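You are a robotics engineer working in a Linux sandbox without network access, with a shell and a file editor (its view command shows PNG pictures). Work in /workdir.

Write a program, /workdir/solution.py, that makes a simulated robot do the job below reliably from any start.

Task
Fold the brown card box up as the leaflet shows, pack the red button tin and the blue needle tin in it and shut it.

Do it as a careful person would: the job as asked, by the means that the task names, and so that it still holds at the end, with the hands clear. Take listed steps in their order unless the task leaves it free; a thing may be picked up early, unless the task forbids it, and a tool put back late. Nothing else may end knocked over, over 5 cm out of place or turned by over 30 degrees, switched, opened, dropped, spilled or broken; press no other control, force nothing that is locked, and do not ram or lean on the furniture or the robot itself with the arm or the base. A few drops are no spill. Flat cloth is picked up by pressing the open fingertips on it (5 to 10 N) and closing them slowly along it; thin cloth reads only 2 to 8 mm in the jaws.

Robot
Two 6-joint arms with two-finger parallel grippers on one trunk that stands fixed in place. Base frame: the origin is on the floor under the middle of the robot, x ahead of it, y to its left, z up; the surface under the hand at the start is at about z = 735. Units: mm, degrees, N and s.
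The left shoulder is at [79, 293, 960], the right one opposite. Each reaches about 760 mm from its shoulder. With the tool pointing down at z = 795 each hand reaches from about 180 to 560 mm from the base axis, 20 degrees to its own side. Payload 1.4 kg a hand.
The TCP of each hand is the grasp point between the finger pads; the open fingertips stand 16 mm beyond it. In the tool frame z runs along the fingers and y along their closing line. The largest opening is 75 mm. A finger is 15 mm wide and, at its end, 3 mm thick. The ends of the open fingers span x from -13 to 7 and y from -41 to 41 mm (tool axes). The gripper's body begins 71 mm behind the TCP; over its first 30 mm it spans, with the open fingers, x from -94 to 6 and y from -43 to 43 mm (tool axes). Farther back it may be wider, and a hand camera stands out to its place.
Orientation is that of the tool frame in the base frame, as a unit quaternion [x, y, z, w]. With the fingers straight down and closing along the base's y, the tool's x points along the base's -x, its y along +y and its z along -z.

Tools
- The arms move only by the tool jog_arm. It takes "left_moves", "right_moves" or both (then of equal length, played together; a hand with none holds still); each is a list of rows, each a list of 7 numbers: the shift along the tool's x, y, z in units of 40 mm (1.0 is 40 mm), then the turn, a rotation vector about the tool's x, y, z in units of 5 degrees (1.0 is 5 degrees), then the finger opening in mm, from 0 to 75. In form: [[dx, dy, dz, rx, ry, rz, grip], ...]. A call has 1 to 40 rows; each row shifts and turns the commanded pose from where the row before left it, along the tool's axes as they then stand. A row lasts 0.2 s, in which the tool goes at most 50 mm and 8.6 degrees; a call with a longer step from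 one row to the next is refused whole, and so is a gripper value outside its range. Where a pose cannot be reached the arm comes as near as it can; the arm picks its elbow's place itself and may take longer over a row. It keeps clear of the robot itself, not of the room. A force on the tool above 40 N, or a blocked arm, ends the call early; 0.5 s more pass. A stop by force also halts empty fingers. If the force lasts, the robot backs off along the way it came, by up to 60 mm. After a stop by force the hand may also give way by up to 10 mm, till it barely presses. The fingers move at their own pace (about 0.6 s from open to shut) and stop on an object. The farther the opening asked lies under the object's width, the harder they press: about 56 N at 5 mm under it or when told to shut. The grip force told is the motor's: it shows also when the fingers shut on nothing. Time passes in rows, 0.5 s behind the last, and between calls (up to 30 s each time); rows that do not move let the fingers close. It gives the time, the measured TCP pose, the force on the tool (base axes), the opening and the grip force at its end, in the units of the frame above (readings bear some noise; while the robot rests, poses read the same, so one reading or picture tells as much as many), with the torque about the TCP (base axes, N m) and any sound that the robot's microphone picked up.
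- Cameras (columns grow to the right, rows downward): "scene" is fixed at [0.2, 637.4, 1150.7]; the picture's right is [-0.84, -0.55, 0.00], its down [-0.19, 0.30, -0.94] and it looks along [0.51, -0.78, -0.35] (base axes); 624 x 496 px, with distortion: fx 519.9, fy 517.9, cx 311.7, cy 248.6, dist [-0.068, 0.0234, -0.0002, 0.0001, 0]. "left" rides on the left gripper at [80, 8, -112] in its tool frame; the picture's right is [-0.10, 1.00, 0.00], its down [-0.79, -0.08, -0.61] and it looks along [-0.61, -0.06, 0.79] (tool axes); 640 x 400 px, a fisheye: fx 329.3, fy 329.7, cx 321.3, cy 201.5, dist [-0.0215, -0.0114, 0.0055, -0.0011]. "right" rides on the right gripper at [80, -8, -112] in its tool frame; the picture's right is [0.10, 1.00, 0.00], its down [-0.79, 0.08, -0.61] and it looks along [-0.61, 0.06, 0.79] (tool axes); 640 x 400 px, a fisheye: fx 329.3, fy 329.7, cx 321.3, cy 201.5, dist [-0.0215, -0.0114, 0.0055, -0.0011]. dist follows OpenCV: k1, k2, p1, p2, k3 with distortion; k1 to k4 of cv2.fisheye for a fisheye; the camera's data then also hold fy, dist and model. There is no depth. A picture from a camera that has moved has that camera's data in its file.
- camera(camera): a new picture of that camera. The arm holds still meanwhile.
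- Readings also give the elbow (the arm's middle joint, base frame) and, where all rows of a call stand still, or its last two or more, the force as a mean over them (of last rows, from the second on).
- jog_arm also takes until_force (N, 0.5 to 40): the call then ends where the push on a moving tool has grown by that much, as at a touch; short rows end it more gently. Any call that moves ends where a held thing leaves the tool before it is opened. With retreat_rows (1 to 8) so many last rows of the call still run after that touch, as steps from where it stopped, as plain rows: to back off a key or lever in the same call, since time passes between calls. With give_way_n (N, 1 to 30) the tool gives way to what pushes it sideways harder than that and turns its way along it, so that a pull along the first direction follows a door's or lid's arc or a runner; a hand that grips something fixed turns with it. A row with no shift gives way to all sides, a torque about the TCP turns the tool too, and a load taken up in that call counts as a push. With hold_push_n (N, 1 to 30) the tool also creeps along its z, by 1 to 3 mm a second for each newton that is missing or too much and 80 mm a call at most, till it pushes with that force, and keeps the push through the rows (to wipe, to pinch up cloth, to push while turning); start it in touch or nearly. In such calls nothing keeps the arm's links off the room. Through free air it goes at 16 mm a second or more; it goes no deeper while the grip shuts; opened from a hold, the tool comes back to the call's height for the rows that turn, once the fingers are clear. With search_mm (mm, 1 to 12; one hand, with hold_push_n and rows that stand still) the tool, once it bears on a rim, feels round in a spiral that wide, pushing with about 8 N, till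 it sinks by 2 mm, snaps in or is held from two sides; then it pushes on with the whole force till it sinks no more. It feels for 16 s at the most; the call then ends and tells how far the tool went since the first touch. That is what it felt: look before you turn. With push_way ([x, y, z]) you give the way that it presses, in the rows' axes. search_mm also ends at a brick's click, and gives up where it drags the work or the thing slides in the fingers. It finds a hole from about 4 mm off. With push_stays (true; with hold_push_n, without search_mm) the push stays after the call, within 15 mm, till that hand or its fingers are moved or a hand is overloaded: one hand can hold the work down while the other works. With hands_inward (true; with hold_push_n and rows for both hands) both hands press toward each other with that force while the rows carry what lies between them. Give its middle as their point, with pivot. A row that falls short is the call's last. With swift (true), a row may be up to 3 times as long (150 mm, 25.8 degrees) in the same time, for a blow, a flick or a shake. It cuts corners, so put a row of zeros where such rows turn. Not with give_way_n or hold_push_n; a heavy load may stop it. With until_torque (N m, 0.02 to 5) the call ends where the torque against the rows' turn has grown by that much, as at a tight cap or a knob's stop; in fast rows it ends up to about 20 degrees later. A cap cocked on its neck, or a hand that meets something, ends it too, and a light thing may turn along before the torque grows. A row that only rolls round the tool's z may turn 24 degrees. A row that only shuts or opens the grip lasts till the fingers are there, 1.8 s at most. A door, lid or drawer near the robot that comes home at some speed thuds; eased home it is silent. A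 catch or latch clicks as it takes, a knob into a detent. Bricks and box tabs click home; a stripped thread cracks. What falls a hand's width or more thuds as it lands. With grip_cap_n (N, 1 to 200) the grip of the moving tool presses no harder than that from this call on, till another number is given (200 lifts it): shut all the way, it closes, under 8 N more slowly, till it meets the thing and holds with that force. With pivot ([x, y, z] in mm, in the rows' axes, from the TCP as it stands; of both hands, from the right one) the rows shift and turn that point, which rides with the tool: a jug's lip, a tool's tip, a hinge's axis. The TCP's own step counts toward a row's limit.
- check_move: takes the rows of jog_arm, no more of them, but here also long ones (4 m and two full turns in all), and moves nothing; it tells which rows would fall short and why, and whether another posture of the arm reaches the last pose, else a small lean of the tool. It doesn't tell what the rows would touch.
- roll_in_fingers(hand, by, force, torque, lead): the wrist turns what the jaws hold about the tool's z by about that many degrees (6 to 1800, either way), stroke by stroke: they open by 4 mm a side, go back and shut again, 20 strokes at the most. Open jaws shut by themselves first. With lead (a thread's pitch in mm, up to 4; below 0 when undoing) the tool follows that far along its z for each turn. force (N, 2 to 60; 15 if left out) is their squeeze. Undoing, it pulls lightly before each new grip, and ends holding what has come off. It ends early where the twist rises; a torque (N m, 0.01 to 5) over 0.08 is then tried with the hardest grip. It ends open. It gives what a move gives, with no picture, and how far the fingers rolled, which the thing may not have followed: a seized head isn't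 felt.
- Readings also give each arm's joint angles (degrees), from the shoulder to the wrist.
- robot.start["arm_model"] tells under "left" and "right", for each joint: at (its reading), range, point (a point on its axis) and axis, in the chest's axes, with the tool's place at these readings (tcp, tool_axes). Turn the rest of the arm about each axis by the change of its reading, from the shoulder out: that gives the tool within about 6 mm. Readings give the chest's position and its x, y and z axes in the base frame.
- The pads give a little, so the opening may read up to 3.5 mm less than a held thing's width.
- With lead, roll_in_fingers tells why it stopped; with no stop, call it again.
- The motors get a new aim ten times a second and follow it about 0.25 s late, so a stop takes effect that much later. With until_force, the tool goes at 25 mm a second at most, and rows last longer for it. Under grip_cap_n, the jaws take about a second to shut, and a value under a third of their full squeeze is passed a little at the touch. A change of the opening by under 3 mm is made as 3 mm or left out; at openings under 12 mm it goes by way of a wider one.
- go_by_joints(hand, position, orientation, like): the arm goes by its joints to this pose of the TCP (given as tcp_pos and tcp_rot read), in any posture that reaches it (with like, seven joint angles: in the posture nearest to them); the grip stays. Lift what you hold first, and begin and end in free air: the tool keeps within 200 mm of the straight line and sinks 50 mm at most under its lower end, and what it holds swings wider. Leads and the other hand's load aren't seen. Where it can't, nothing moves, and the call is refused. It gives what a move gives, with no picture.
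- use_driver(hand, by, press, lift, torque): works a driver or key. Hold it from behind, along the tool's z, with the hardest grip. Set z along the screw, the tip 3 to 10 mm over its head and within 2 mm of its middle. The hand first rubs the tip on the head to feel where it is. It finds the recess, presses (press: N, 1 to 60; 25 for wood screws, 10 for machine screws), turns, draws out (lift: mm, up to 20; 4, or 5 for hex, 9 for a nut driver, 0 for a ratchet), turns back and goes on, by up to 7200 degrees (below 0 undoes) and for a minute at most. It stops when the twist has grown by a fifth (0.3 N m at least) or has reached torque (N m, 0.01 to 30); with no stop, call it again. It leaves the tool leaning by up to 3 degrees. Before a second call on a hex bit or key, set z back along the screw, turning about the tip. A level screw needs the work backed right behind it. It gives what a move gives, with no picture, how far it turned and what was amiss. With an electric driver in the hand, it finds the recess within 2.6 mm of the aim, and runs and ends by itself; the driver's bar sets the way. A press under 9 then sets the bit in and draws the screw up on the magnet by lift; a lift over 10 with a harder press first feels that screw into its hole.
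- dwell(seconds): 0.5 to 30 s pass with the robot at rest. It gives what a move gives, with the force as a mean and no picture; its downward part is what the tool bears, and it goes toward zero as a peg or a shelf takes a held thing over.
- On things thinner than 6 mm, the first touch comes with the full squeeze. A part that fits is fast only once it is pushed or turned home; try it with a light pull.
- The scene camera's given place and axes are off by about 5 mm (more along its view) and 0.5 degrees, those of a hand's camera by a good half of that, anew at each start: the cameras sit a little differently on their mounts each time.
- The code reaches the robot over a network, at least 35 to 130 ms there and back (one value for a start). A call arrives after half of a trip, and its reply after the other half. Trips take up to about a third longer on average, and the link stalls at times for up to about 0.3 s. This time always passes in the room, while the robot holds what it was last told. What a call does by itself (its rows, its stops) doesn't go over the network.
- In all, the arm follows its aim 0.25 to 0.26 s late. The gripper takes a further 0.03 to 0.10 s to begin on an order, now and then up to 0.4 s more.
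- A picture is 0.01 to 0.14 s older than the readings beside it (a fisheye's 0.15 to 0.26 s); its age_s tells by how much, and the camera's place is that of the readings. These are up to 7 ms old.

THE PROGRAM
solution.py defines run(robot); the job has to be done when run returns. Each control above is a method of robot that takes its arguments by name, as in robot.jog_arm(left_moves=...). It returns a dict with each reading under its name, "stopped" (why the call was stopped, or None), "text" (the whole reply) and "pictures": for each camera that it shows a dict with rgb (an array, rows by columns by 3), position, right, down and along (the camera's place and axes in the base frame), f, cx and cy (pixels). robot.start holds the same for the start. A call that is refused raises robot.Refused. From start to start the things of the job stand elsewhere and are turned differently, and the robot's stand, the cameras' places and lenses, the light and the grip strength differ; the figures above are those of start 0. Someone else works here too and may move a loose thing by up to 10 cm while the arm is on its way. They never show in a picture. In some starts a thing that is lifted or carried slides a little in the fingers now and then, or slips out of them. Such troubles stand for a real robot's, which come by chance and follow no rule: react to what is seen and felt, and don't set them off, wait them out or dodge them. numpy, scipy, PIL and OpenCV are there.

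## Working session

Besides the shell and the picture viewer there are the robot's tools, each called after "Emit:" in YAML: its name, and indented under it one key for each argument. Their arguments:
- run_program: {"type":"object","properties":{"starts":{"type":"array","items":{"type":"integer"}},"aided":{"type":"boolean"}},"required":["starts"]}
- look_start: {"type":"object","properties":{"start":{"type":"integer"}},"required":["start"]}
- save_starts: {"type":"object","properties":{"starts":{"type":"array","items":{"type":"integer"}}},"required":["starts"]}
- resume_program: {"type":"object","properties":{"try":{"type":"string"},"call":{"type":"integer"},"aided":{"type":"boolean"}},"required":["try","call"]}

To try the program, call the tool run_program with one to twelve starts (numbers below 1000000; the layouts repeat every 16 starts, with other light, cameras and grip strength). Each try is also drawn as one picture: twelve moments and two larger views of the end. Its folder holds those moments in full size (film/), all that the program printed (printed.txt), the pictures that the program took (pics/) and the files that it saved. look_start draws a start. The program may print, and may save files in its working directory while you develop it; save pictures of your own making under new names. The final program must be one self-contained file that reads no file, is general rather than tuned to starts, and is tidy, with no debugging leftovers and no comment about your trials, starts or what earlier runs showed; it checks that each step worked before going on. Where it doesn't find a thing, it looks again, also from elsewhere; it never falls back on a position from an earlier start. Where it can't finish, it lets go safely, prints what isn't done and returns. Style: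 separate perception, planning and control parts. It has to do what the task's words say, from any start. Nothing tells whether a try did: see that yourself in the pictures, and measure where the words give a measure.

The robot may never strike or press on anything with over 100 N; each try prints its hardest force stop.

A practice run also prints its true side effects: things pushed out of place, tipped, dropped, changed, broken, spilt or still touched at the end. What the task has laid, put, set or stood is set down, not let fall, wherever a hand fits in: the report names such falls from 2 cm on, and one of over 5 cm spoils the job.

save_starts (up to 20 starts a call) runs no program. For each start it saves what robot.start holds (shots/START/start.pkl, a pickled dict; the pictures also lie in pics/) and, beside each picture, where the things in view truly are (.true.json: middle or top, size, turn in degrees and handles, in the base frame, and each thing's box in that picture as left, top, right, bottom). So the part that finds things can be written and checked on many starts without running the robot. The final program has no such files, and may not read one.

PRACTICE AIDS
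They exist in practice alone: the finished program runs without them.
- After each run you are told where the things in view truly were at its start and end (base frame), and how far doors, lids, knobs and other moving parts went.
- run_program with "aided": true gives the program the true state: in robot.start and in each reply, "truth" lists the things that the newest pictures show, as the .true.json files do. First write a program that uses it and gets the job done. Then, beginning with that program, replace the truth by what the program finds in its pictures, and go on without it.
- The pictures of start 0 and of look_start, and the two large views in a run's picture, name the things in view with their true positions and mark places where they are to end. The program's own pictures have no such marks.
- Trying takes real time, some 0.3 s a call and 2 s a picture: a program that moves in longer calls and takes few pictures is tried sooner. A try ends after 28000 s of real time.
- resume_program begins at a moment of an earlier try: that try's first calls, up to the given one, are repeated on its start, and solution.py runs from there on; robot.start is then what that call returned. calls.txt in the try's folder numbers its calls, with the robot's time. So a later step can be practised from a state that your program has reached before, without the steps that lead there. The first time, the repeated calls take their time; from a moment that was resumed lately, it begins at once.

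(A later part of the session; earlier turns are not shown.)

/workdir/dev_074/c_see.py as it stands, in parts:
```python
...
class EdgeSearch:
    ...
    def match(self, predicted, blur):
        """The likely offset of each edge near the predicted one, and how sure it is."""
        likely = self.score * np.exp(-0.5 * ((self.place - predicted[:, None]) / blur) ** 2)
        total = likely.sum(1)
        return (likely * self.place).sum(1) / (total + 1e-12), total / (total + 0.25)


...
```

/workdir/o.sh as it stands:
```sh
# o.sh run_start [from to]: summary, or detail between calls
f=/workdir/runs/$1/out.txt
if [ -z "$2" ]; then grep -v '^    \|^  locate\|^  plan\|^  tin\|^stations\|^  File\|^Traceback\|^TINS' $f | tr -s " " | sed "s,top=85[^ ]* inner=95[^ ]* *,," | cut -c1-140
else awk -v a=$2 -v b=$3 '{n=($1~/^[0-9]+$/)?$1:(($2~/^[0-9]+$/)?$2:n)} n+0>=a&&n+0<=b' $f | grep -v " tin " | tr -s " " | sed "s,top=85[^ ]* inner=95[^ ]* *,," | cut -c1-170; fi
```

Emit:
run_program:
  starts: [51,60,61,62,63,64,65,66]
  aided: true

```text
start 51: the program ran to its end; ended at 1099 s after 656 calls; force stops 0; side effects: none; picture: runs/075_start51/film.png
truly, at the start (base frame, mm): brown card box middle [453.0, -28.0, 736.0], turned -121.0 degrees; red button tin middle [614.0, 155.0, 744.0], turned -143.0 degrees; brown card box inside top [454.0, -29.0, 738.0], turned -121.0 degrees; blue needle tin middle [301.0, -177.0, 744.0], turned -105.0 degrees; brown card box right front ear middle [313.0, -61.0, 736.0], turned to -0.0 degrees (shut 90.0, open 0.0); brown card box right side middle [401.0, -114.0, 736.0], turned to -0.0 degrees (shut 90.0, open 0.0); brown card box front wall middle [366.0, 25.0, 736.0], turned to -0.0 degrees (shut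 90.0, open 0.0); brown card box wall top middle [342.0, 39.0, 736.0], turned to -0.0 degrees (shut 90.0, open 0.0); brown card box inner wall middle [318.0, 53.0, 736.0], turned to 0.0 degrees (shut 90.0, open 0.0); brown card box right back ear middle [487.0, -166.0, 736.0], turned to 0.0 degrees (shut 90.0, open 0.0); brown card box back wall middle [539.0, -80.0, 736.0], turned to -0.0 degrees (shut 90.0, open 0.0); brown card box left front ear middle [417.0, 112.0, 736.0], turned to -0.0 degrees (shut 90.0, open 0.0); brown card box left side middle [505.0, 59.0, 736.0], turned to -0.0 degrees (shut 90.0, open 0.0); brown card box right lid wing middle [578.0, -209.0, 736.0], turned to 0.0 degrees (shut 90.0, open 0.0); brown card box left back ear middle [591.0, 7.0, 736.0], turned to 0.0 degrees (shut 90.0, open 0.0); brown card box lid middle [622.0, -129.0, 736.0], turned to 0.0 degrees (shut 90.0, open 0.0)
truly, at the end (base frame, mm): brown card box middle [401.0, 38.0, 736.0], turned -158.0 degrees; brown card box wall top middle [373.0, 106.0, 786.0], turned to 88.5 degrees (shut 90.0, open 0.0); brown card box lid flap middle [376.0, 99.0, 765.0], turned to 87.0 degrees (shut 90.0, open 0.0); brown card box front wall middle [372.0, 109.0, 761.0], turned to 89.4 degrees (shut 90.0, open 0.0); brown card box inner wall middle [375.0, 103.0, 761.0], turned to 90.7 degrees (shut 90.0, open 0.0); brown card box right back ear middle [383.0, -48.0, 761.0], turned to 90.4 degrees (shut 90.0, open 0.0); brown card box lid middle [403.0, 32.0, 785.0], turned to 92.6 degrees (shut 90.0, open 0.0); brown card box right lid wing middle [335.0, 7.0, 767.0], turned to 89.2 degrees (shut 90.0, open 0.0); brown card box back wall middle [430.0, -34.0, 761.0], turned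 to 87.5 degrees (shut 90.0, open 0.0); brown card box right side middle [330.0, 10.0, 761.0], turned to 90.3 degrees (shut 90.0, open 0.0); brown card box left lid wing middle [467.0, 61.0, 767.0], turned to 96.0 degrees (shut 90.0, open 0.0); brown card box left side middle [472.0, 67.0, 761.0], turned to 90.1 degrees (shut 90.0, open 0.0)
truly, parts that move: brown card box right front ear turns from 90 (shut) to 0 (open) degrees: -0 at the start, -76.4 to 144.8 on the way, 89.6 at the end; brown card box right side turns from 90 (shut) to 0 (open) degrees: -0 at the start, -0 to 160.2 on the way, 90.3 at the end; brown card box front wall turns from 90 (shut) to 0 (open) degrees: -0 at the start, -0 to 90.6 on the way, 89.4 at the end; brown card box wall top turns from 90 (shut) to 0 (open) degrees: -0 at the start, -1.5 to 97.5 on the way, 88.5 at the end; brown card box inner wall turns from 90 (shut) to 0 (open) degrees: 0 at the start, -1.1 to 107.8 on the way, 90.7 at the end; brown card box right back ear turns from 90 (shut) to 0 (open) degrees: 0 at the start, -76.4 to 158.1 on the way, 90.4 at the end; brown card box back wall turns from 90 (shut) to 0 (open) degrees: -0 at the start, -0.5 to 90.7 on the way, 87.5 at the end; brown card box left front ear turns from 90 (shut) to 0 (open) degrees: -0 at the start, -62.7 to 146.1 on the way, 89.6 at the end

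start 60: the program ran to its end; ended at 1030 s after 648 calls; force stops 0; side effects: none; picture: runs/075_start60/film.png
truly, at the start (base frame, mm): brown card box middle [427.0, 3.0, 736.0], turned -53.0 degrees; red button tin middle [410.0, 261.0, 744.0], turned -70.0 degrees; brown card box inside top [429.0, 4.0, 738.0], turned -53.0 degrees; blue needle tin middle [398.0, -247.0, 744.0], turned -104.0 degrees; brown card box right front ear middle [407.0, -139.0, 736.0], turned to -0.0 degrees (shut 90.0, open 0.0); brown card box inner wall middle [302.0, -92.0, 736.0], turned to 0.0 degrees (shut 90.0, open 0.0); brown card box wall top middle [324.0, -75.0, 736.0], turned to -0.0 degrees (shut 90.0, open 0.0); brown card box left side middle [366.0, 84.0, 736.0], turned to -0.0 degrees (shut 90.0, open 0.0); brown card box front wall middle [347.0, -58.0, 736.0], turned to -0.0 degrees (shut 90.0, open 0.0); brown card box left front ear middle [285.0, 22.0, 736.0], turned to -0.0 degrees (shut 90.0, open 0.0); brown card box right side middle [488.0, -77.0, 736.0], turned to -0.0 degrees (shut 90.0, open 0.0); brown card box left back ear middle [446.0, 145.0, 736.0], turned to 0.0 degrees (shut 90.0, open 0.0); brown card box back wall middle [508.0, 64.0, 736.0], turned to -0.0 degrees (shut 90.0, open 0.0); brown card box left lid wing middle [532.0, 197.0, 736.0], turned to 0.0 degrees (shut 90.0, open 0.0); brown card box right back ear middle [568.0, -16.0, 736.0], turned to 0.0 degrees (shut 90.0, open 0.0); brown card box lid middle [584.0, 122.0, 736.0], turned to 0.0 degrees (shut 90.0, open 0.0)
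truly, at the end (base frame, mm): brown card box middle [402.0, 55.0, 736.0], turned -159.0 degrees; brown card box inside top [402.0, 53.0, 738.0], turned -159.0 degrees; brown card box wall top middle [375.0, 123.0, 786.0], turned to 88.2 degrees (shut 90.0, open 0.0); brown card box front wall middle [374.0, 126.0, 761.0], turned to 89.4 degrees (shut 90.0, open 0.0); brown card box inner wall middle [376.0, 120.0, 762.0], turned to 91.0 degrees (shut 90.0, open 0.0); brown card box lid flap middle [378.0, 115.0, 760.0], turned to 85.1 degrees (shut 90.0, open 0.0); brown card box lid middle [404.0, 48.0, 783.0], turned to 94.6 degrees (shut 90.0, open 0.0); brown card box right back ear middle [383.0, -31.0, 761.0], turned to 89.8 degrees (shut 90.0, open 0.0); brown card box right lid wing middle [336.0, 24.0, 764.0], turned to 89.2 degrees (shut 90.0, open 0.0); brown card box right side middle [331.0, 27.0, 761.0], turned to 90.0 degrees (shut 90.0, open 0.0); brown card box back wall middle [430.0, -17.0, 761.0], turned to 87.6 degrees (shut 90.0, open 0.0); brown card box left side middle [473.0, 83.0, 761.0], turned to 90.3 degrees (shut 90.0, open 0.0)
truly, parts that move: brown card box right front ear turns from 90 (shut) to 0 (open) degrees: -0 at the start, -60.7 to 145.5 on the way, 89.6 at the end; brown card box inner wall turns from 90 (shut) to 0 (open) degrees: 0 at the start, 0 to 111 on the way, 91 at the end; brown card box wall top turns from 90 (shut) to 0 (open) degrees: -0 at the start, -0 to 96.8 on the way, 88.2 at the end; brown card box left side turns from 90 (shut) to 0 (open) degrees: -0 at the start, -0 to 160.3 on the way, 90.3 at the end; brown card box front wall turns from 90 (shut) to 0 (open) degrees: -0 at the start, -0 to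 90.6 on the way, 89.4 at the end; brown card box left front ear turns from 90 (shut) to 0 (open) degrees: -0 at the start, -76.9 to 145.4 on the way, 89.6 at the end; brown card box right side turns from 90 (shut) to 0 (open) degrees: -0 at the start, -0 to 155.4 on the way, 90 at the end; brown card box left back ear turns from 90 (shut) to 0 (open) degrees: 0 at the start, -76.9 to 163.1 on the way, 89.8 at the end

start 61: the program ran to its end; ended at 1162 s after 687 calls; force stops 0; side effects: none; picture: runs/075_start61/film.png
truly, at the start (base frame, mm): brown card box middle [445.0, 45.0, 736.0], turned -96.0 degrees; red button tin middle [393.0, 287.0, 744.0], turned -103.0 degrees; brown card box inside top [447.0, 45.0, 738.0], turned -96.0 degrees; blue needle tin middle [432.0, -208.0, 744.0], turned -80.0 degrees; brown card box right front ear middle [332.0, -44.0, 736.0], turned to -0.0 degrees (shut 90.0, open 0.0); brown card box left front ear middle [354.0, 157.0, 736.0], turned to -0.0 degrees (shut 90.0, open 0.0); brown card box inner wall middle [289.0, 63.0, 736.0], turned to 0.0 degrees (shut 90.0, open 0.0); brown card box wall top middle [317.0, 60.0, 736.0], turned to -0.0 degrees (shut 90.0, open 0.0); brown card box right side middle [434.0, -55.0, 736.0], turned to -0.0 degrees (shut 90.0, open 0.0); brown card box front wall middle [344.0, 57.0, 736.0], turned to -0.0 degrees (shut 90.0, open 0.0); brown card box left side middle [456.0, 146.0, 736.0], turned to -0.0 degrees (shut 90.0, open 0.0); brown card box right back ear middle [534.0, -66.0, 736.0], turned to 0.0 degrees (shut 90.0, open 0.0); brown card box left back ear middle [556.0, 134.0, 736.0], turned to 0.0 degrees (shut 90.0, open 0.0); brown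 card box back wall middle [546.0, 34.0, 736.0], turned to -0.0 degrees (shut 90.0, open 0.0); brown card box right lid wing middle [634.0, -67.0, 736.0], turned to 0.0 degrees (shut 90.0, open 0.0)
truly, at the end (base frame, mm): brown card box middle [411.0, 40.0, 736.0], turned -162.0 degrees; brown card box inside top [412.0, 38.0, 738.0], turned -162.0 degrees; brown card box wall top middle [388.0, 109.0, 786.0], turned to 88.2 degrees (shut 90.0, open 0.0); brown card box front wall middle [387.0, 112.0, 761.0], turned to 89.4 degrees (shut 90.0, open 0.0); brown card box inner wall middle [389.0, 106.0, 762.0], turned to 90.9 degrees (shut 90.0, open 0.0); brown card box lid flap middle [390.0, 101.0, 759.0], turned to 84.7 degrees (shut 90.0, open 0.0); brown card box right back ear middle [388.0, -46.0, 761.0], turned to 89.7 degrees (shut 90.0, open 0.0); brown card box lid middle [413.0, 33.0, 782.0], turned to 95.0 degrees (shut 90.0, open 0.0); brown card box right side middle [338.0, 15.0, 761.0], turned to 89.7 degrees (shut 90.0, open 0.0); brown card box right lid wing middle [344.0, 12.0, 763.0], turned to 89.0 degrees (shut 90.0, open 0.0); brown card box back wall middle [436.0, -34.0, 761.0], turned to 87.6 degrees (shut 90.0, open 0.0); brown card box left side middle [484.0, 64.0, 761.0], turned to 89.9 degrees (shut 90.0, open 0.0)
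truly, parts that move: brown card box right front ear turns from 90 (shut) to 0 (open) degrees: -0 at the start, -74 to 145 on the way, 89.6 at the end; brown card box left front ear turns from 90 (shut) to 0 (open) degrees: -0 at the start, -75.6 to 145.2 on the way, 89.6 at the end; brown card box inner wall turns from 90 (shut) to 0 (open) degrees: 0 at the start, -0.3 to 101.6 on the way, 90.9 at the end; brown card box wall top turns from 90 (shut) to 0 (open) degrees: -0 at the start, -0.3 to 97.4 on the way, 88.2 at the end; brown card box right side turns from 90 (shut) to 0 (open) degrees: -0 at the start, -0 to 159.4 on the way, 89.7 at the end; brown card box front wall turns from 90 (shut) to 0 (open) degrees: -0 at the start, -0 to 90.5 on the way, 89.4 at the end; brown card box left side turns from 90 (shut) to 0 (open) degrees: -0 at the start, -0 to 159.9 on the way, 89.9 at the end; brown card box right back ear turns from 90 (shut) to 0 (open) degrees: 0 at the start, -74 to 159.3 on the way, 89.7 at the end

start 62: the program ran to its end; ended at 996 s after 611 calls; force stops 0; side effects: none; picture: runs/075_start62/film.png
truly, at the start (base frame, mm): brown card box middle [400.0, -67.0, 736.0], turned -121.0 degrees; red button tin middle [341.0, 190.0, 744.0], turned -90.0 degrees; brown card box inside top [401.0, -68.0, 738.0], turned -121.0 degrees; blue needle tin middle [346.0, -268.0, 744.0], turned -83.0 degrees; brown card box left front ear middle [364.0, 72.0, 736.0], turned to -0.0 degrees (shut 90.0, open 0.0); brown card box right side middle [348.0, -154.0, 736.0], turned to -0.0 degrees (shut 90.0, open 0.0); brown card box right front ear middle [260.0, -101.0, 736.0], turned to -0.0 degrees (shut 90.0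, open 0.0); brown card box inner wall middle [266.0, 13.0, 736.0], turned to 0.0 degrees (shut 90.0, open 0.0); brown card box wall top middle [289.0, -1.0, 736.0], turned to -0.0 degrees (shut 90.0, open 0.0); brown card box front wall middle [313.0, -15.0, 736.0], turned to -0.0 degrees (shut 90.0, open 0.0); brown card box left side middle [452.0, 19.0, 736.0], turned to -0.0 degrees (shut 90.0, open 0.0); brown card box right back ear middle [434.0, -206.0, 736.0], turned to 0.0 degrees (shut 90.0, open 0.0); brown card box back wall middle [487.0, -120.0, 736.0], turned to -0.0 degrees (shut 90.0, open 0.0); brown card box left back ear middle [538.0, -33.0, 736.0], turned to 0.0 degrees (shut 90.0, open 0.0); brown card box right lid wing middle [525.0, -248.0, 736.0], turned to 0.0 degrees (shut 90.0, open 0.0); brown card box lid middle [569.0, -169.0, 736.0], turned to 0.0 degrees (shut 90.0, open 0.0)
truly, at the end (base frame, mm): brown card box middle [413.0, 33.0, 736.0], turned -161.0 degrees; brown card box wall top middle [390.0, 103.0, 786.0], turned to 88.2 degrees (shut 90.0, open 0.0); brown card box lid flap middle [392.0, 95.0, 765.0], turned to 86.9 degrees (shut 90.0, open 0.0); brown card box front wall middle [389.0, 106.0, 761.0], turned to 89.4 degrees (shut 90.0, open 0.0); brown card box inner wall middle [391.0, 99.0, 762.0], turned to 91.0 degrees (shut 90.0, open 0.0); brown card box lid middle [416.0, 26.0, 785.0], turned to 92.8 degrees (shut 90.0, open 0.0); brown card box right back ear middle [391.0, -52.0, 761.0], turned to 89.4 degrees (shut 90.0, open 0.0); brown card box right lid wing middle [346.0, 6.0, 766.0], turned to 88.9 degrees (shut 90.0, open 0.0); brown card box right side middle [341.0, 8.0, 761.0], turned to 89.5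 degrees (shut 90.0, open 0.0); brown card box back wall middle [438.0, -40.0, 761.0], turned to 87.4 degrees (shut 90.0, open 0.0); brown card box left side middle [486.0, 58.0, 761.0], turned to 89.9 degrees (shut 90.0, open 0.0); small orange t-shirt middle [551.0, 518.0, 766.0], its own corners (two of the hem, then the upper outer ends) [[519.0, 507.0, 744.0], [545.0, 500.0, 736.0], [609.0, 432.0, 736.0], [524.0, 618.0, 737.0]], the middle of its top edge [595.0, 535.0, 737.0], 21% lying open
truly, parts that move: brown card box left front ear turns from 90 (shut) to 0 (open) degrees: -0 at the start, -68.9 to 145.8 on the way, 89.6 at the end; brown card box right side turns from 90 (shut) to 0 (open) degrees: -0 at the start, -0 to 160.9 on the way, 89.5 at the end; brown card box right front ear turns from 90 (shut) to 0 (open) degrees: -0 at the start, -78.6 to 148.3 on the way, 89.6 at the end; brown card box inner wall turns from 90 (shut) to 0 (open) degrees: 0 at the start, -1.1 to 101.9 on the way, 91 at the end; brown card box wall top turns from 90 (shut) to 0 (open) degrees: -0 at the start, -0 to 93.4 on the way, 88.2 at the end; brown card box front wall turns from 90 (shut) to 0 (open) degrees: -0 at the start, -0 to 90.5 on the way, 89.4 at the end; brown card box left side turns from 90 (shut) to 0 (open) degrees: -0 at the start, -0 to 157.9 on the way, 89.9 at the end; brown card box right back ear turns from 90 (shut) to 0 (open) degrees: 0 at the start, -78.6 to 157.1 on the way, 89.4 at the end

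start 63: the program ran to its end; ended at 555 s after 369 calls; force stops 0; side effects: none; picture: runs/075_start63/film.png
truly, at the start (base frame, mm): brown card box middle [436.0, 18.0, 736.0], turned -71.0 degrees; red button tin middle [403.0, 270.0, 744.0], turned -58.0 degrees; brown card box inside top [437.0, 19.0, 738.0], turned -71.0 degrees; blue needle tin middle [393.0, -268.0, 744.0], turned -95.0 degrees; brown card box left front ear middle [306.0, 81.0, 736.0], turned to -0.0 degrees (shut 90.0, open 0.0); brown card box right front ear middle [371.0, -110.0, 736.0], turned to -0.0 degrees (shut 90.0, open 0.0); brown card box inner wall middle [287.0, -32.0, 736.0], turned to 0.0 degrees (shut 90.0, open 0.0); brown card box wall top middle [313.0, -23.0, 736.0], turned to -0.0 degrees (shut 90.0, open 0.0); brown card box front wall middle [340.0, -14.0, 736.0], turned to -0.0 degrees (shut 90.0, open 0.0); brown card box left side middle [403.0, 114.0, 736.0], turned to -0.0 degrees (shut 90.0, open 0.0); brown card box right side middle [468.0, -78.0, 736.0], turned to -0.0 degrees (shut 90.0, open 0.0); brown card box left back ear middle [499.0, 146.0, 736.0], turned to 0.0 degrees (shut 90.0, open 0.0); brown card box back wall middle [532.0, 51.0, 736.0], turned to -0.0 degrees (shut 90.0, open 0.0); brown card box right back ear middle [563.0, -45.0, 736.0], turned to 0.0 degrees (shut 90.0, open 0.0); brown card box left lid wing middle [596.0, 168.0, 736.0], turned to 0.0 degrees (shut 90.0, open 0.0); brown card box lid middle [622.0, 81.0, 736.0], turned to 0.0 degrees (shut 90.0, open 0.0)
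truly, at the end (base frame, mm): brown card box middle [435.0, 2.0, 737.0], turned -145.0 degrees; red button tin middle [414.0, 332.0, 744.0], turned -58.0 degrees; brown card box inside top [436.0, 0.0, 738.0], turned -145.0 degrees; blue needle tin middle [387.0, -306.0, 744.0], turned -95.0 degrees; brown card box right side middle [371.0, -43.0, 761.0], turned to 85.7 degrees (shut 90.0, open 0.0); brown card box right back ear middle [438.0, -94.0, 763.0], turned to 75.8 degrees (shut 90.0, open 0.0); brown card box inner wall middle [345.0, 130.0, 738.0], turned to 0.2 degrees (shut 90.0, open 0.0); brown card box wall top middle [361.0, 108.0, 737.0], turned to 0.1 degrees (shut 90.0, open 0.0); brown card box left front ear middle [430.0, 92.0, 761.0], turned to 82.7 degrees (shut 90.0, open 0.0); brown card box front wall middle [377.0, 85.0, 737.0], turned to 0.8 degrees (shut 90.0, open 0.0); brown card box right front ear middle [351.0, 36.0, 763.0], turned to 84.4 degrees (shut 90.0, open 0.0); brown card box back wall middle [493.0, -82.0, 737.0], turned to 0.0 degrees (shut 90.0, open 0.0); brown card box left back ear middle [521.0, -35.0, 761.0], turned to 78.2 degrees (shut 90.0, open 0.0); brown card box right lid wing middle [475.0, -215.0, 737.0], turned to 0.0 degrees (shut 90.0, open 0.0); brown card box left side middle [498.0, 45.0, 761.0], turned to 90.2 degrees (shut 90.0, open 0.0); brown card box lid middle [548.0, -160.0, 737.0], turned to -0.0 degrees (shut 90.0, open 0.0)
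truly, parts that move: brown card box left front ear turns from 90 (shut) to 0 (open) degrees: -0 at the start, -72.1 to 142.3 on the way, 82.7 at the end; brown card box right front ear turns from 90 (shut) to 0 (open) degrees: -0 at the start, -65.4 to 145.3 on the way, 84.4 at the end; brown card box inner wall turns from 90 (shut) to 0 (open) degrees: 0 at the start, -0.4 to 0.2 on the way, 0.2 at the end; brown card box wall top turns from 90 (shut) to 0 (open) degrees: -0 at the start, -0.4 to 0.1 on the way, 0.1 at the end; brown card box front wall turns from 90 (shut) to 0 (open) degrees: -0 at the start, -0 to 0.8 on the way, 0.8 at the end; brown card box left side turns from 90 (shut) to 0 (open) degrees: -0 at the start, -0 to 158.8 on the way, 90.2 at the end; brown card box right side turns from 90 (shut) to 0 (open) degrees: -0 at the start, -0 to 156.8 on the way, 85.7 at the end; brown card box left back ear turns from 90 (shut) to 0 (open) degrees: 0 at the start, -72.1 to 134.7 on the way, 78.2 at the end

start 64: the program ran to its end; ended at 992 s after 612 calls; force stops 0; side effects: none; picture: runs/075_start64/film.png
truly, at the start (base frame, mm): brown card box middle [432.0, 23.0, 736.0], turned -123.0 degrees; red button tin middle [431.0, 241.0, 744.0], turned -92.0 degrees; brown card box inside top [433.0, 22.0, 738.0], turned -123.0 degrees; blue needle tin middle [398.0, -252.0, 744.0], turned -105.0 degrees; brown card box left front ear middle [402.0, 164.0, 736.0], turned to -0.0 degrees (shut 90.0, open 0.0); small orange t-shirt middle [601.0, 568.0, 766.0], its own corners (two of the hem, then the upper outer ends) [[569.0, 557.0, 744.0], [595.0, 550.0, 736.0], [659.0, 482.0, 736.0], [574.0, 668.0, 737.0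]], the middle of its top edge [645.0, 585.0, 737.0], 21% lying open; brown card box inner wall middle [301.0, 109.0, 736.0], turned to 0.0 degrees (shut 90.0, open 0.0); small folded t-shirt middle [408.0, 827.0, 766.0], turned -89.0 degrees; brown card box wall top middle [324.0, 94.0, 736.0], turned to -0.0 degrees (shut 90.0, open 0.0)
truly, at the end (base frame, mm): brown card box middle [419.0, 47.0, 736.0], turned -159.0 degrees; brown card box wall top middle [393.0, 116.0, 786.0], turned to 88.3 degrees (shut 90.0, open 0.0); brown card box lid flap middle [396.0, 108.0, 765.0], turned to 87.1 degrees (shut 90.0, open 0.0); brown card box front wall middle [392.0, 119.0, 761.0], turned to 89.4 degrees (shut 90.0, open 0.0); brown card box inner wall middle [394.0, 112.0, 762.0], turned to 90.9 degrees (shut 90.0, open 0.0); brown card box lid middle [422.0, 41.0, 785.0], turned to 92.6 degrees (shut 90.0, open 0.0); brown card box right back ear middle [400.0, -39.0, 761.0], turned to 89.4 degrees (shut 90.0, open 0.0); brown card box right lid wing middle [353.0, 18.0, 767.0], turned to 89.5 degrees (shut 90.0, open 0.0); brown card box right side middle [348.0, 20.0, 761.0], turned to 90.2 degrees (shut 90.0, open 0.0); brown card box back wall middle [447.0, -25.0, 761.0], turned to 87.4 degrees (shut 90.0, open 0.0); brown card box left side middle [490.0, 75.0, 761.0], turned to 90.5 degrees (shut 90.0, open 0.0)
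truly, parts that move: brown card box left front ear turns from 90 (shut) to 0 (open) degrees: -0 at the start, -68.1 to 144.8 on the way, 89.6 at the end; brown card box inner wall turns from 90 (shut) to 0 (open) degrees: 0 at the start, -1.1 to 108.1 on the way, 90.9 at the end; brown card box wall top turns from 90 (shut) to 0 (open) degrees: -0 at the start, -1.4 to 97.3 on the way, 88.3 at the end; brown card box front wall turns from 90 (shut) to 0 (open) degrees: -0 at the start, -0 to 90.6 on the way, 89.4 at the end; brown card box right back ear turns from 90 (shut) to 0 (open) degrees: 0 at the start, -77.6 to 157.6 on the way, 89.4 at the end; brown card box right side turns from 90 (shut) to 0 (open) degrees: -0 at the start, -0 to 160.6 on the way, 90.2 at the end; brown card box left side turns from 90 (shut) to 0 (open) degrees: -0 at the start, -0 to 157.6 on the way, 90.5 at the end; brown card box right lid wing turns from 90 (shut) to 0 (open) degrees: 0 at the start, 0 to 161.7 on the way, 89.5 at the end

start 65: the program ran to its end; ended at 1086 s after 693 calls; force stops 0; side effects: none; picture: runs/075_start65/film.png
truly, at the start (base frame, mm): brown card box middle [425.0, -14.0, 736.0], turned -98.0 degrees; red button tin middle [391.0, 259.0, 744.0], turned -91.0 degrees; brown card box inside top [427.0, -14.0, 738.0], turned -98.0 degrees; blue needle tin middle [417.0, -256.0, 744.0], turned -70.0 degrees; brown card box right front ear middle [310.0, -101.0, 736.0], turned to -0.0 degrees (shut 90.0, open 0.0); brown card box left front ear middle [337.0, 100.0, 736.0], turned to -0.0 degrees (shut 90.0, open 0.0); brown card box right side middle [412.0, -114.0, 736.0], turned to -0.0 degrees (shut 90.0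, open 0.0); brown card box left side middle [439.0, 86.0, 736.0], turned to -0.0 degrees (shut 90.0, open 0.0); brown card box front wall middle [325.0, -1.0, 736.0], turned to -0.0 degrees (shut 90.0, open 0.0); brown card box wall top middle [297.0, 3.0, 736.0], turned to -0.0 degrees (shut 90.0, open 0.0); brown card box inner wall middle [270.0, 7.0, 736.0], turned to 0.0 degrees (shut 90.0, open 0.0); brown card box right back ear middle [512.0, -128.0, 736.0], turned to 0.0 degrees (shut 90.0, open 0.0); brown card box left back ear middle [538.0, 73.0, 736.0], turned to 0.0 degrees (shut 90.0, open 0.0); brown card box back wall middle [526.0, -28.0, 736.0], turned to -0.0 degrees (shut 90.0, open 0.0); brown card box right lid wing middle [612.0, -131.0, 736.0], turned to 0.0 degrees (shut 90.0, open 0.0); brown card box left lid wing middle [636.0, 49.0, 736.0], turned to 0.0 degrees (shut 90.0, open 0.0)
truly, at the end (base frame, mm): brown card box middle [413.0, 60.0, 736.0], turned -157.0 degrees; brown card box inside top [414.0, 59.0, 738.0], turned -157.0 degrees; brown card box wall top middle [384.0, 128.0, 786.0], turned to 88.2 degrees (shut 90.0, open 0.0); brown card box front wall middle [383.0, 131.0, 761.0], turned to 89.4 degrees (shut 90.0, open 0.0); brown card box inner wall middle [386.0, 124.0, 762.0], turned to 91.0 degrees (shut 90.0, open 0.0); brown card box lid flap middle [388.0, 120.0, 759.0], turned to 84.6 degrees (shut 90.0, open 0.0); brown card box right back ear middle [397.0, -27.0, 761.0], turned to 89.4 degrees (shut 90.0, open 0.0); brown card box lid middle [416.0, 54.0, 782.0], turned to 95.0 degrees (shut 90.0, open 0.0); brown card box back wall middle [443.0, -11.0, 761.0], turned to 87.6 degrees (shut 90.0, open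 0.0); brown card box right lid wing middle [348.0, 27.0, 763.0], turned to 89.2 degrees (shut 90.0, open 0.0); brown card box right side middle [343.0, 30.0, 761.0], turned to 90.1 degrees (shut 90.0, open 0.0); brown card box left side middle [483.0, 90.0, 761.0], turned to 90.1 degrees (shut 90.0, open 0.0)
truly, parts that move: brown card box right front ear turns from 90 (shut) to 0 (open) degrees: -0 at the start, -73.3 to 145.7 on the way, 89.6 at the end; brown card box left front ear turns from 90 (shut) to 0 (open) degrees: -0 at the start, -70.4 to 148.5 on the way, 89.6 at the end; brown card box right side turns from 90 (shut) to 0 (open) degrees: -0 at the start, -0 to 159.2 on the way, 90.1 at the end; brown card box left side turns from 90 (shut) to 0 (open) degrees: -0 at the start, -0 to 158.3 on the way, 90.1 at the end; brown card box front wall turns from 90 (shut) to 0 (open) degrees: -0 at the start, -0 to 90.6 on the way, 89.4 at the end; brown card box wall top turns from 90 (shut) to 0 (open) degrees: -0 at the start, -0.3 to 97.1 on the way, 88.2 at the end; brown card box inner wall turns from 90 (shut) to 0 (open) degrees: 0 at the start, -0.1 to 111.5 on the way, 91 at the end; brown card box right back ear turns from 90 (shut) to 0 (open) degrees: 0 at the start, -73.3 to 157.5 on the way, 89.4 at the end

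start 66: the program ran to its end; ended at 1008 s after 636 calls; force stops 1, the hardest at 45 N; side effects: none; picture: runs/075_start66/film.png
truly, at the start (base frame, mm): brown card box middle [399.0, 91.0, 736.0], turned -87.0 degrees; red button tin middle [358.0, 321.0, 744.0], turned -97.0 degrees; brown card box inside top [400.0, 91.0, 738.0], turned -87.0 degrees; blue needle tin middle [367.0, -118.0, 744.0], turned -61.0 degrees; brown card box left front ear middle [292.0, 187.0, 736.0], turned to -0.0 degrees (shut 90.0, open 0.0); brown card box right front ear middle [301.0, -15.0, 736.0], turned to -0.0 degrees (shut 90.0, open 0.0); brown card box left side middle [394.0, 192.0, 736.0], turned to -0.0 degrees (shut 90.0, open 0.0); brown card box front wall middle [297.0, 86.0, 736.0], turned to -0.0 degrees (shut 90.0, open 0.0); brown card box right side middle [403.0, -10.0, 736.0], turned to -0.0 degrees (shut 90.0, open 0.0); brown card box wall top middle [270.0, 85.0, 736.0], turned to -0.0 degrees (shut 90.0, open 0.0); brown card box inner wall middle [242.0, 84.0, 736.0], turned to 0.0 degrees (shut 90.0, open 0.0); brown card box left back ear middle [495.0, 196.0, 736.0], turned to 0.0 degrees (shut 90.0, open 0.0); brown card box back wall middle [500.0, 95.0, 736.0], turned to -0.0 degrees (shut 90.0, open 0.0); brown card box right back ear middle [504.0, -6.0, 736.0], turned to 0.0 degrees (shut 90.0, open 0.0); brown card box left lid wing middle [595.0, 191.0, 736.0], turned to 0.0 degrees (shut 90.0, open 0.0); brown card box lid middle [596.0, 100.0, 736.0], turned to 0.0 degrees (shut 90.0, open 0.0)
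truly, at the end (base frame, mm): brown card box middle [416.0, 63.0, 736.0], turned -156.0 degrees; brown card box wall top middle [386.0, 129.0, 786.0], turned to 88.2 degrees (shut 90.0, open 0.0); brown card box front wall middle [384.0, 133.0, 761.0], turned to 89.4 degrees (shut 90.0, open 0.0); brown card box lid flap middle [389.0, 122.0, 764.0], turned to 86.4 degrees (shut 90.0, open 0.0); brown card box inner wall middle [387.0, 126.0, 762.0], turned to 90.9 degrees (shut 90.0, open 0.0); brown card box lid middle [419.0, 56.0, 784.0], turned to 93.3 degrees (shut 90.0, open 0.0); brown card box right back ear middle [402.0, -24.0, 761.0], turned to 90.0 degrees (shut 90.0, open 0.0); brown card box right lid wing middle [352.0, 29.0, 766.0], turned to 88.9 degrees (shut 90.0, open 0.0); brown card box right side middle [346.0, 31.0, 761.0], turned to 90.1 degrees (shut 90.0, open 0.0); brown card box back wall middle [448.0, -8.0, 761.0], turned to 87.5 degrees (shut 90.0, open 0.0); brown card box left lid wing middle [482.0, 88.0, 766.0], turned to 96.0 degrees (shut 90.0, open 0.0); brown card box left side middle [486.0, 94.0, 761.0], turned to 90.3 degrees (shut 90.0, open 0.0)
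truly, parts that move: brown card box left front ear turns from 90 (shut) to 0 (open) degrees: -0 at the start, -75.5 to 146.6 on the way, 89.6 at the end; brown card box right front ear turns from 90 (shut) to 0 (open) degrees: -0 at the start, -73.5 to 144.7 on the way, 89.6 at the end; brown card box left side turns from 90 (shut) to 0 (open) degrees: -0 at the start, -0 to 159.9 on the way, 90.3 at the end; brown card box front wall turns from 90 (shut) to 0 (open) degrees: -0 at the start, -0 to 90.6 on the way, 89.4 at the end; brown card box right side turns from 90 (shut) to 0 (open) degrees: -0 at the start, -0 to 159.3 on the way, 90.1 at the end; brown card box wall top turns from 90 (shut) to 0 (open) degrees: -0 at the start, -1.6 to 97 on the way, 88.2 at the end; brown card box inner wall turns from 90 (shut) to 0 (open) degrees: 0 at the start, -1.2 to 108.2 on the way, 90.9 at the end; brown card box left back ear turns from 90 (shut) to 0 (open) degrees: 0 at the start, -75.5 to 164.8 on the way, 89.7 at the end
```

```bash
cd /workdir; sh o.sh 075_start63 | tail -22; echo; for s in 51 60 61 62 64 65 66; do echo == $s; sh o.sh 075_start$s | grep -v '^LOOK\|haul\|carry\|^SIGHT\|^DONE\|^real' | head -8; done
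```

```text
LOOK 43 t66 [432 16 y18]<436 18 y19> q0.98
 carry red [410. 330. 733.3]
 haul [400. 269. 767.] [403. 284. 767.] [406. 299. 767.] [409. 314. 767.] [411. 330. 767.]
LOOK 69 t98 [432 17 y18]<436 18 y19> q0.98
LOOK 109 t150 [432 17 y18]<436 18 y18> q0.83 ls=93/94 lfe=-40/-40 lbe=-36/-40
LOOK 142 t209 [436 15 y18]<440 17 y19> q0.79 rs=94/92 rfe=-34/-34 rbe=-34/-34
LOOK 157 t235 [381 -0 y30]<385 0 y30> q0.85
LOOK 174 t265 [381 -2 y30]<385 0 y30> q0.86 rfe=83/85
LOOK 191 t297 [384 2 y30]<388 2 y30> q0.73 lbe=78/78 rfe=91/85
LOOK 206 t321 [383 -1 y-29]<386 -1 y-29> q0.72
LOOK 223 t350 [382 -1 y-29]<386 -1 y-29> q0.75 lfe=84/83
LOOK 240 t387 [384 -3 y-29]<387 -1 y-29> q0.68 rbe=76/76
LOOK 255 t410 [430 2 y-54]<433 2 y-54> q0.71
LOOK 274 t432 [429 1 y-55]<433 2 y-54> q0.75 front=0/0
LOOK 293 t457 [430 1 y-55]<433 2 y-54> q0.76 front=0/0
LOOK 312 t481 [431 1 y-55]<434 2 y-55> q0.75 front=0/0
LOOK 331 t506 [431 1 y-55]<434 2 y-55> q0.75 front=0/0 lbe=85/78
LOOK 350 t530 [432 1 y-55]<435 2 y-55> q0.76 front=0/0 lbe=85/78
LOOK 369 t554 [431 1 y-56]<435 2 y-55> q0.75 front=1/1 lbe=87/78
<run_path>.Unfinished: lifting the front wall

real 753 cpu 72 checks 61

== 51
!! 310 ['heard: click, click']
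 NO 370 left hand would fall short: row 2, 3, 4, 5, 6, 7, 8, 9, 10, 11, 12 (row 2: the arm would meet the robot's body; short by 73.0 mm a
== 60
!! 326 ['heard: click, click']
 NO 386 left hand would fall short: row 2, 3, 4, 5, 6, 7, 8, 9, 10, 11, 12 (row 2: the arm would meet the robot's body; short by 36.0 mm a
== 61
!! 326 ['heard: click, click']
 NO 386 left hand would fall short: row 2, 3, 4, 5, 6, 7, 8, 9, 10, 11, 12 (row 2: the arm would meet the robot's body; short by 60.0 mm a
 NO 511 right hand would fall short: row 11 (row 11: the arm would meet the other arm; short by 9.0 mm and 0.0 degrees; no clear posture r
shutting the box: the flap has not gone in
== 62
!! 290 ['heard: click, click']
 NO 350 left hand would fall short: row 2, 3, 4, 5, 6, 7, 8, 9, 10, 11, 12 (row 2: the arm would meet the robot's body; short by 67.0 mm a
== 64
!! 291 ['heard: click, click']
 NO 351 left hand would fall short: row 2, 3, 4, 5, 6, 7, 8, 9, 10, 11, 12 (row 2: the arm would meet the robot's body; short by 30.0 mm a
== 65
!! 309 ['heard: click, click']
 NO 369 left hand would fall short: row 2, 3, 4, 5, 6, 7, 8, 9, 10, 11, 12 (row 2: the arm would meet the robot's body; short by 16.0 mm a
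packing the blue tin: the blue tin is not in the jaws
== 66
!! 284 ['heard: click, click']
 NO 344 left hand would fall short: row 2, 3, 4, 9, 10, 11, 12 (row 2: the arm would meet the robot's body; short by 16.0 mm and 2.0 degre
!! 543 ['stopped in row 4 (right hand): the force on the tool passed its limit at 45 N (the readings are from after the stop); the commanded
packing the blue tin: a move fell short (stopped in row 4 (right hand): the force on the tool passed its limit at 45 N (the readings are fro
```

```bash
cd /workdir; sh o.sh 075_start63 255 369 | sed -E 's/ (ls|rs|lbe|rbe|lfe|rfe)=-?[0-9/]+//g' | cut -c1-150; echo; sh o.sh 075_start62 240 262 | sed -E 's/ (ls|rs|lbe|rbe|lfe|rfe)=-?[0-9/]+//g' | cut -c1-150
```

```text
LOOK 255 t410 [430 2 y-54]<433 2 y-54> q0.71
 plan l ease 71 z[ 0.2 0.3 -1. ]; hold [44. 0.] ease 37 apart 42 card 17 fing 14 z[-0.1 0.4 -0.9]
 locate 262 l [-1.9 -0.6 -1.2 -0.4] 95/154
 locate 263 r [ 2.3 -1.1 -0.8 0.4] 161/250
 264 r [42.6 -4.9 -2.5] e[-1.4 -4.9 -2.5] F[ 0 -2 16] <433 2 736 y-54 t0>
 265 l [-185. 38.2 -1. ] e[-0.3 -1.8 1. ] F[ 0 0 10] 
 266 l [-181.5 36.8 -0.6] e[-3.5 -3.2 1.4] F[-11 -1 13] 
 267 l [-120. 43.9 79.6] e[22.7 3.9 2.2] F[-3 -1 -1] 
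 268 l [-152.2 39.4 89.6] e[ 1.7 -0.6 -1.1] F[ 4 1 -2] 
LOOK 274 t432 [429 1 y-55]<433 2 y-54> q0.75 front=0/0
 plan l ease 71 z[ 0.2 0.3 -1. ]; hold [44. 0.] ease 36 apart 42 card 17 fing 13 z[-0.1 0.4 -0.9]
 locate 281 l [-1.8 0.6 -1.8 -0.3] 85/158
 locate 282 r [ 2.1 -0.1 -0.6 0.9] 158/249
 283 r [42.4 -4.7 -2.4] e[-1.6 -4.7 -2.4] F[ 0 2 17] 
 284 l [-186.6 38.8 -0.6] e[-0.4 -1.2 1.4] F[ 2 0 13] 
 285 l [-182.8 36.9 0.1] e[-4.8 -3.1 2.1] F[-9 -2 12] 
 286 l [-119.9 43.4 79.3] e[22.8 3.4 2. ] F[-5 -1 0] 
 287 l [-152.4 40.5 88.7] e[ 1.5 0.5 -1.9] F[ 2 1 -1] 
LOOK 293 t457 [430 1 y-55]<433 2 y-54> q0.76 front=0/0
 plan l ease 71 z[ 0.2 0.3 -1. ]; hold [44. 0.] ease 36 apart 42 card 16 fing 13 z[-0.1 0.4 -0.9]
 locate 300 l [-1.7 0.1 -1.5 -0.2] 81/156
 locate 301 r [ 3.4 -0.3 -0.4 1. ] 150/252
 302 r [42.2 -5.4 -2.6] e[-1.8 -5.4 -2.6] F[ 0 0 17] 
 303 l [-187.6 39.1 -0.8] e[ 0.1 -0.9 1.2] F[ 1 0 11] 
 304 l [-183.5 37.3 -0.5] e[-5.5 -2.7 1.5] F[-10 -2 11] 
 305 l [-120.5 43.8 79.6] e[22.3 3.8 2.2] F[-4 -1 0] <434 2 736 y-55 t0>
 306 l [-152.4 40.3 89.1] e[ 1.4 0.3 -1.5] F[ 4 1 -1] 
LOOK 312 t481 [431 1 y-55]<434 2 y-55> q0.75 front=0/0
 plan l ease 71 z[ 0.2 0.3 -1. ]; hold [44. 0.] ease 36 apart 41 card 16 fing 14 z[-0.1 0.4 -0.9]
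 locate 319 l [-1.4 -0.6 -1.5 -0.3] 83/158
 locate 320 r [ 3.1 -0.5 -0.1 0.9] 150/251
 321 r [42.9 -5.6 -2.9] e[-1.1 -5.6 -2.9] F[-1 1 19] 
 322 l [-189.3 39. -0.8] e[-0.1 -1. 1.2] F[-2 -1 11] 
 323 l [-184.9 37. -0.6] e[-6.9 -3. 1.4] F[-11 -2 13] 
 324 l [-120.7 44.2 79.9] e[22. 4.2 2.5] F[-4 -1 -1] 
 325 l [-152.5 40. 90. ] e[ 1.4 0. -0.7] F[4 0 0] 
LOOK 331 t506 [431 1 y-55]<434 2 y-55> q0.75 front=0/0
 plan l ease 71 z[ 0.2 0.3 -1. ]; hold [44. 0.] ease 36 apart 41 card 14 fing 13 z[-0.1 0.4 -0.9]
 locate 338 l [-0.7 -0.3 -0.7 -0.1] 86/158
 locate 339 r [ 2.4 -0.1 -0.7 0.7] 142/222
 340 r [42.8 -3.8 -2.6] e[-1.2 -3.8 -2.6] F[-1 1 17] 
 341 l [-191. 39.5 -1.4] e[-0.3 -0.5 0.6] F[-2 -2 9] 
 342 l [-187.3 37.9 -1.4] e[-9.3 -2.1 0.6] F[-12 -1 14] 
 343 l [-120.1 45.2 79.6] e[22.6 5.2 2.3] F[-4 -1 0] 
 344 l [-152.3 40.4 88. ] e[ 1.6 0.4 -2.7] F[ 2 -1 -2] 
LOOK 350 t530 [432 1 y-55]<435 2 y-55> q0.76 front=0/0
 plan l ease 71 z[ 0.2 0.3 -1. ]; hold [44. 0.] ease 36 apart 41 card 14 fing 13 z[-0.1 0.4 -0.9]
 locate 357 l [-1.5 -0.6 -0.8 -0.4] 81/160
 locate 358 r [ 1.7 0.1 -0.4 0.7] 137/225
 359 r [42.5 -5.2 -2.6] e[-1.5 -5.2 -2.6] F[-1 1 17] <435 2 736 y-55 t0>
 360 l [-193.1 38.9 -1.3] e[-0.9 -1.1 0.7] F[ 0 -1 9] 
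 361 l [-189.2 37.3 -1.3] e[-11.2 -2.7 0.7] F[-12 -3 13] 
 362 l [-120.6 45.6 79. ] e[22.1 5.6 1.7] F[-3 -1 0] <435 1 736 y-55 t0>
 363 l [-152.9 40.6 88.4] e[ 1. 0.6 -2.3] F[ 2 1 -1] 
LOOK 369 t554 [431 1 y-56]<435 2 y-55> q0.75 front=1/1
Traceback (most recent call last):
 File "solution.py", line 2037, in roll_and_lock
 self.fold("lifting the front wall", "front", is_lifted, lift, {"front": 52 if is_curled() else 15})
 ~~~~~~~~~^^^^^^^^^^^^^^^^^^^^^^^^^^^^^^^^^^^^^^^^^^^^^^^^^^^^^^^^^^^^^^^^^^^^^^^^^^^^^^^^^^^^^^^^^^
 File "solution.py", line 1943, in fold
 insist(what, done, attempt, self.recover, lambda: self.look([expected, before, *others]))
 ~~~~~~^^^^^^^^^^^^^^^^^^^^^^^^^^^^^^^^^^^^^^^^^^^^^^^^^^^^^^^^^^^^^^^^^^^^^^^^^^^^^^^^^^^
 File "solution.py", line 1902, in insist
 raise Unfinished(what)
<run_path>.Unfinished: lifting the front wall


LOOK 240 t390 [383 -3 y-29]<382 -14 y-32> q0.73
 locate 246 l [-1.3 4. -1.8 -0.2] 101/171
 247 l [-0.4 77.3 25.5] e[-0.4 -0.7 -0.4] F[-3 1 0] w2.8/13.2N <384 -13 737 y-32 t0>
 248 l [75.4 95.4 26.6] e[ 1.7 0.3 -1.4] F[ 2 -1 0] w2.8/13.6N <434 -14 738 y-57 t1>
 249 l [71.7 95.5 22.3] e[-1.9 0.4 -3.7] F[3 0 0] <433 -13 737 y-57 t0>
LOOK 255 t412 [434 2 y-54]<433 -13 y-57> q0.75
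 plan l ease 72 z[ 0.2 0.3 -1. ]; hold [44. 0.] ease 39 apart 42 card 19 fing 17 z[-0.1 0.4 -0.9]
 locate 262 l [-3.2 0.1 -2.9 -0.7] 88/155
```

```bash
cd /workdir; cat > /tmp/fh.py <<'E'
import re,glob
for f in sorted(glob.glob('runs/06[1-9]_*/out.txt')+glob.glob('runs/075_*/out.txt')+glob.glob('runs/059_*/out.txt')):
    L=[' '.join(l.split()) for l in open(f)]
    for i,l in enumerate(L):
        m=re.match(r'(\d+) [lr] \[ ?(-1[89]\d\.?\d*) +(-?[34]\d\.?\d*) +(-?\d\.?\d*) *\]',l)
        if m and not re.match(r'\d+ [lr] \[ ?-1[789]',L[i-1]):
            g=lambda s:re.findall(r'\[([^\]]*)\]',s)
            a,b,c=g(l),g(L[i+1]),g(L[i+2])
            look=next(x for x in L[i:] if x.startswith('LOOK'))
            print(f[5:16],m[1],'land',a[0].split()[::2],a[2].split()[2],'bite',b[0].split()[::2],b[2].split()[::2],'top e',c[1].split()[0],*re.findall(r'(?:front|top|inner)=\S+',look))
E
python3 /tmp/fh.py | tr -d "',"
```

```text
059_start16 225 land [-183.5 -1.3] 10 bite [-179.7 -0.9] [-4 12] top e 22.3 front=1/2
059_start16 240 land [-183.9 -0.6] 10 bite [-180.6 -0.2] [-11 15] top e 10.7 front=16/16
059_start18 217 land [-183.8 -1.3] 12 bite [-180.8 -0.9] [-5 14] top e 18.6 front=5/4
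059_start18 232 land [-184. -0.5] 13 bite [-180.8 -0.1] [-5 15] top e 12.1 front=18/15
059_start19 225 land [-183.7 -1.] 14 bite [-180.1 -0.6] [-10 14] top e 1.7 front=8/9
059_start21 217 land [-184. -1.1] 10 bite [-180.2 -0.6] [-9 8] top e 2.1 front=9/10
059_start23 225 land [-184.1 -0.6] 8 bite [-180.8 -0.7] [-10 13] top e 22.3 front=2/3
059_start23 240 land [-184. -0.6] 9 bite [-180.2 -0.] [-6 8] top e 8.5 front=15/15
059_start24 203 land [-184.3 -1.1] 10 bite [-181. -0.3] [-11 12] top e 2.4 front=8/9
059_start26 225 land [-185.6 -1.2] 9 bite [-182.6 -1.1] [-6 14] top e 0.7 front=8/10
059_start30 225 land [-183.9 -1.2] 13 bite [-180.6 -0.7] [-8 12] top e 2. front=8/9
061_start18 256 land [-184.2 -1.1] 8 bite [-181.1 -0.8] [-11 11] top e 23. front=1/1
061_start18 275 land [-183.9 -0.5] 15 bite [-180.7 -0.3] [-8 17] top e 5.9 front=14/14
061_start20 256 land [-184.7 -0.7] 7 bite [-181.1 -0.8] [-10 12] top e 3.3 front=9/10
061_start24 239 land [-185. -0.8] 9 bite [-181.3 -0.5] [-9 7] top e 1.9 front=9/10
061_start25 239 land [-183.7 -1.2] 6 bite [-178.2 -0.8] [-9 6] top e 22.1 front=2/3
061_start25 258 land [-183.1 -0.4] 13 bite [-179.6 -0.] [-9 12] top e 8.3 front=16/15
061_start27 294 land [-184.9 -0.7] 8 bite [-181.3 -0.6] [-10 15] top e 21.8 front=0/1
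061_start27 313 land [-183.9 -1.2] 12 bite [-180.3 -1.2] [-10 16] top e 8.8 front=16/16
061_start30 265 land [-184.5 -0.9] 8 bite [-180.9 -0.8] [-5 14] top e 2.8 front=8/10
064_start34 239 land [-184.2 -1.6] 11 bite [-180.9 -1.3] [-7 12] top e 22.4 front=1/1
064_start34 258 land [-184.5 -0.4] 13 bite [-181. -0.2] [-7 14] top e 9.4 front=16/15
064_start35 265 land [-184.4 -1.4] 7 bite [-180.9 -0.8] [-3 9] top e 18.6 front=3/4
064_start35 284 land [-184.3 -0.9] 6 bite [-180.5 -0.7] [-10 11] top e 10.7 front=16/16
064_start36 239 land [-183.2 -0.5] 10 bite [-179.4 0.1] [-3 15] top e 23.2 front=2/1
064_start36 258 land [-183.4 0.8] 11 bite [-180.3 1.] [-6 17] top e 9.6 front=16/16
067_start38 265 land [-186. -1.7] 8 bite [-177.6 -1.] [-7 8] top e 1.4 front=9/10
067_start39 265 land [-184.6 -0.2] 8 bite [-181.3 -0.4] [-7 14] top e 1. front=7/9
067_start39 284 land [-185.7 -0.8] 11 bite [-181.9 -0.3] [-7 8] top e 15.7 front=19/20
067_start40 239 land [-184.6 -0.6] 9 bite [-180.9 -0.3] [-9 12] top e 20.3 front=3/4
067_start40 258 land [-187.7 -0.4] 11 bite [-183.8 -0.4] [-11 15] top e 8.2 front=15/14
067_start41 282 land [-184.8 -1.2] 9 bite [-181.4 -1.1] [-10 13] top e 22.8 front=1/0
067_start41 301 land [-186.2 -0.8] 11 bite [-182.4 -0.4] [-8 14] top e 18.2 front=3/4
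067_start41 320 land [-187.5 -1.1] 10 bite [-183.6 -0.6] [-10 12] top e 11.1 front=16/16
067_start42 294 land [-185.3 -1.] 12 bite [-181.8 -0.3] [-10 10] top e 1.3 front=9/10
067_start43 268 land [-185.4 -0.9] 8 bite [-181.5 -0.8] [-11 10] top e 18.8 front=4/5
067_start43 287 land [-186.5 -1.3] 10 bite [-183. -1.] [-11 13] top e 9.8 front=16/16
067_start44 265 land [-185.2 -1.2] 12 bite [-181.6 -1.] [-10 11] top e 21.8 front=1/1
067_start44 284 land [-185.9 -0.5] 14 bite [-182.2 -0.4] [-7 19] top e 9.9 front=15/16
067_start45 265 land [-185.5 -1.9] 8 bite [-182.3 -1.4] [-6 12] top e 22.1 front=1/0
067_start45 284 land [-187. -1.3] 9 bite [-183.7 -0.9] [-11 15] top e 23.6 front=2/1
067_start45 303 land [-186.9 -1.1] 15 bite [-183.4 -0.5] [-10 13] top e 9.6 front=16/15
067_start46 316 land [-186.5 -1.1] 8 bite [-181.9 -0.9] [-10 8] top e 2.2 front=9/10
067_start47 282 land [-185.4 -1.5] 10 bite [-182.3 -1.3] [-10 14] top e 2.8 front=9/10
067_start48 296 land [-184.7 -1.2] 8 bite [-180.4 -1.] [-5 11] top e 21.1 front=1/3
067_start48 315 land [-185.8 -0.7] 11 bite [-182.1 -0.7] [-11 16] top e 9.2 front=16/16
067_start49 265 land [-185.1 -0.9] 9 bite [-180.9 -0.6] [-8 11] top e 21.8 front=1/1
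067_start49 284 land [-186.9 -0.9] 17 bite [-183.3 -0.3] [-9 17] top e 16.7 front=4/5
067_start49 303 land [-188.2 -0.7] 12 bite [-184.5 -0.3] [-11 12] top e 10. front=16/16
075_start51 265 land [-185.4 -1.8] 5 bite [-181. -1.6] [-10 8] top e 16.8 front=6/8
075_start51 284 land [-187.3 -1.6] 10 bite [-183.3 -1.6] [-8 12] top e 15.7 front=20/19
075_start60 282 land [-184.4 -1.1] 12 bite [-181. -0.9] [-10 14] top e 21.8 front=1/1
075_start60 301 land [-186.8 -0.6] 11 bite [-183.1 -0.4] [-10 12] top e 11.4 front=16/16
075_start61 282 land [-185.2 -1.2] 8 bite [-177.4 -0.7] [-5 6] top e 22.6 front=1/1
075_start61 301 land [-185.6 -1.] 10 bite [-182.3 -0.9] [-6 15] top e 8.9 front=16/16
075_start62 265 land [-185.1 -0.4] 11 bite [-181.9 -0.3] [-5 17] top e 1. front=8/8
075_start63 265 land [-185. -1.] 10 bite [-181.5 -0.6] [-11 13] top e 22.7 front=0/0
075_start63 284 land [-186.6 -0.6] 13 bite [-182.8 0.1] [-9 12] top e 22.8 front=0/0
075_start63 303 land [-187.6 -0.8] 11 bite [-183.5 -0.5] [-10 11] top e 22.3 front=0/0
075_start63 322 land [-189.3 -0.8] 11 bite [-184.9 -0.6] [-11 13] top e 22. front=0/0
075_start63 341 land [-191. -1.4] 9 bite [-187.3 -1.4] [-12 14] top e 22.6 front=0/0
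075_start63 360 land [-193.1 -1.3] 9 bite [-189.2 -1.3] [-12 13] top e 22.1 front=1/1
075_start64 265 land [-185.3 -0.8] 12 bite [-181.7 -0.5] [-7 13] top e 0.4 front=8/9
075_start65 265 land [-186.3 -1.] 6 bite [-182.7 -0.9] [-10 11] top e 22.5 front=1/1
075_start65 284 land [-186.7 -1.2] 9 bite [-182.8 -1.1] [-11 12] top e 9.3 front=16/16
075_start66 239 land [-185.6 -1.1] 10 bite [-182.3 -1.] [-11 9] top e 22.4 front=0/1
075_start66 258 land [-186.9 -0.9] 9 bite [-183.1 -0.8] [-10 13] top e 14. front=7/8
```

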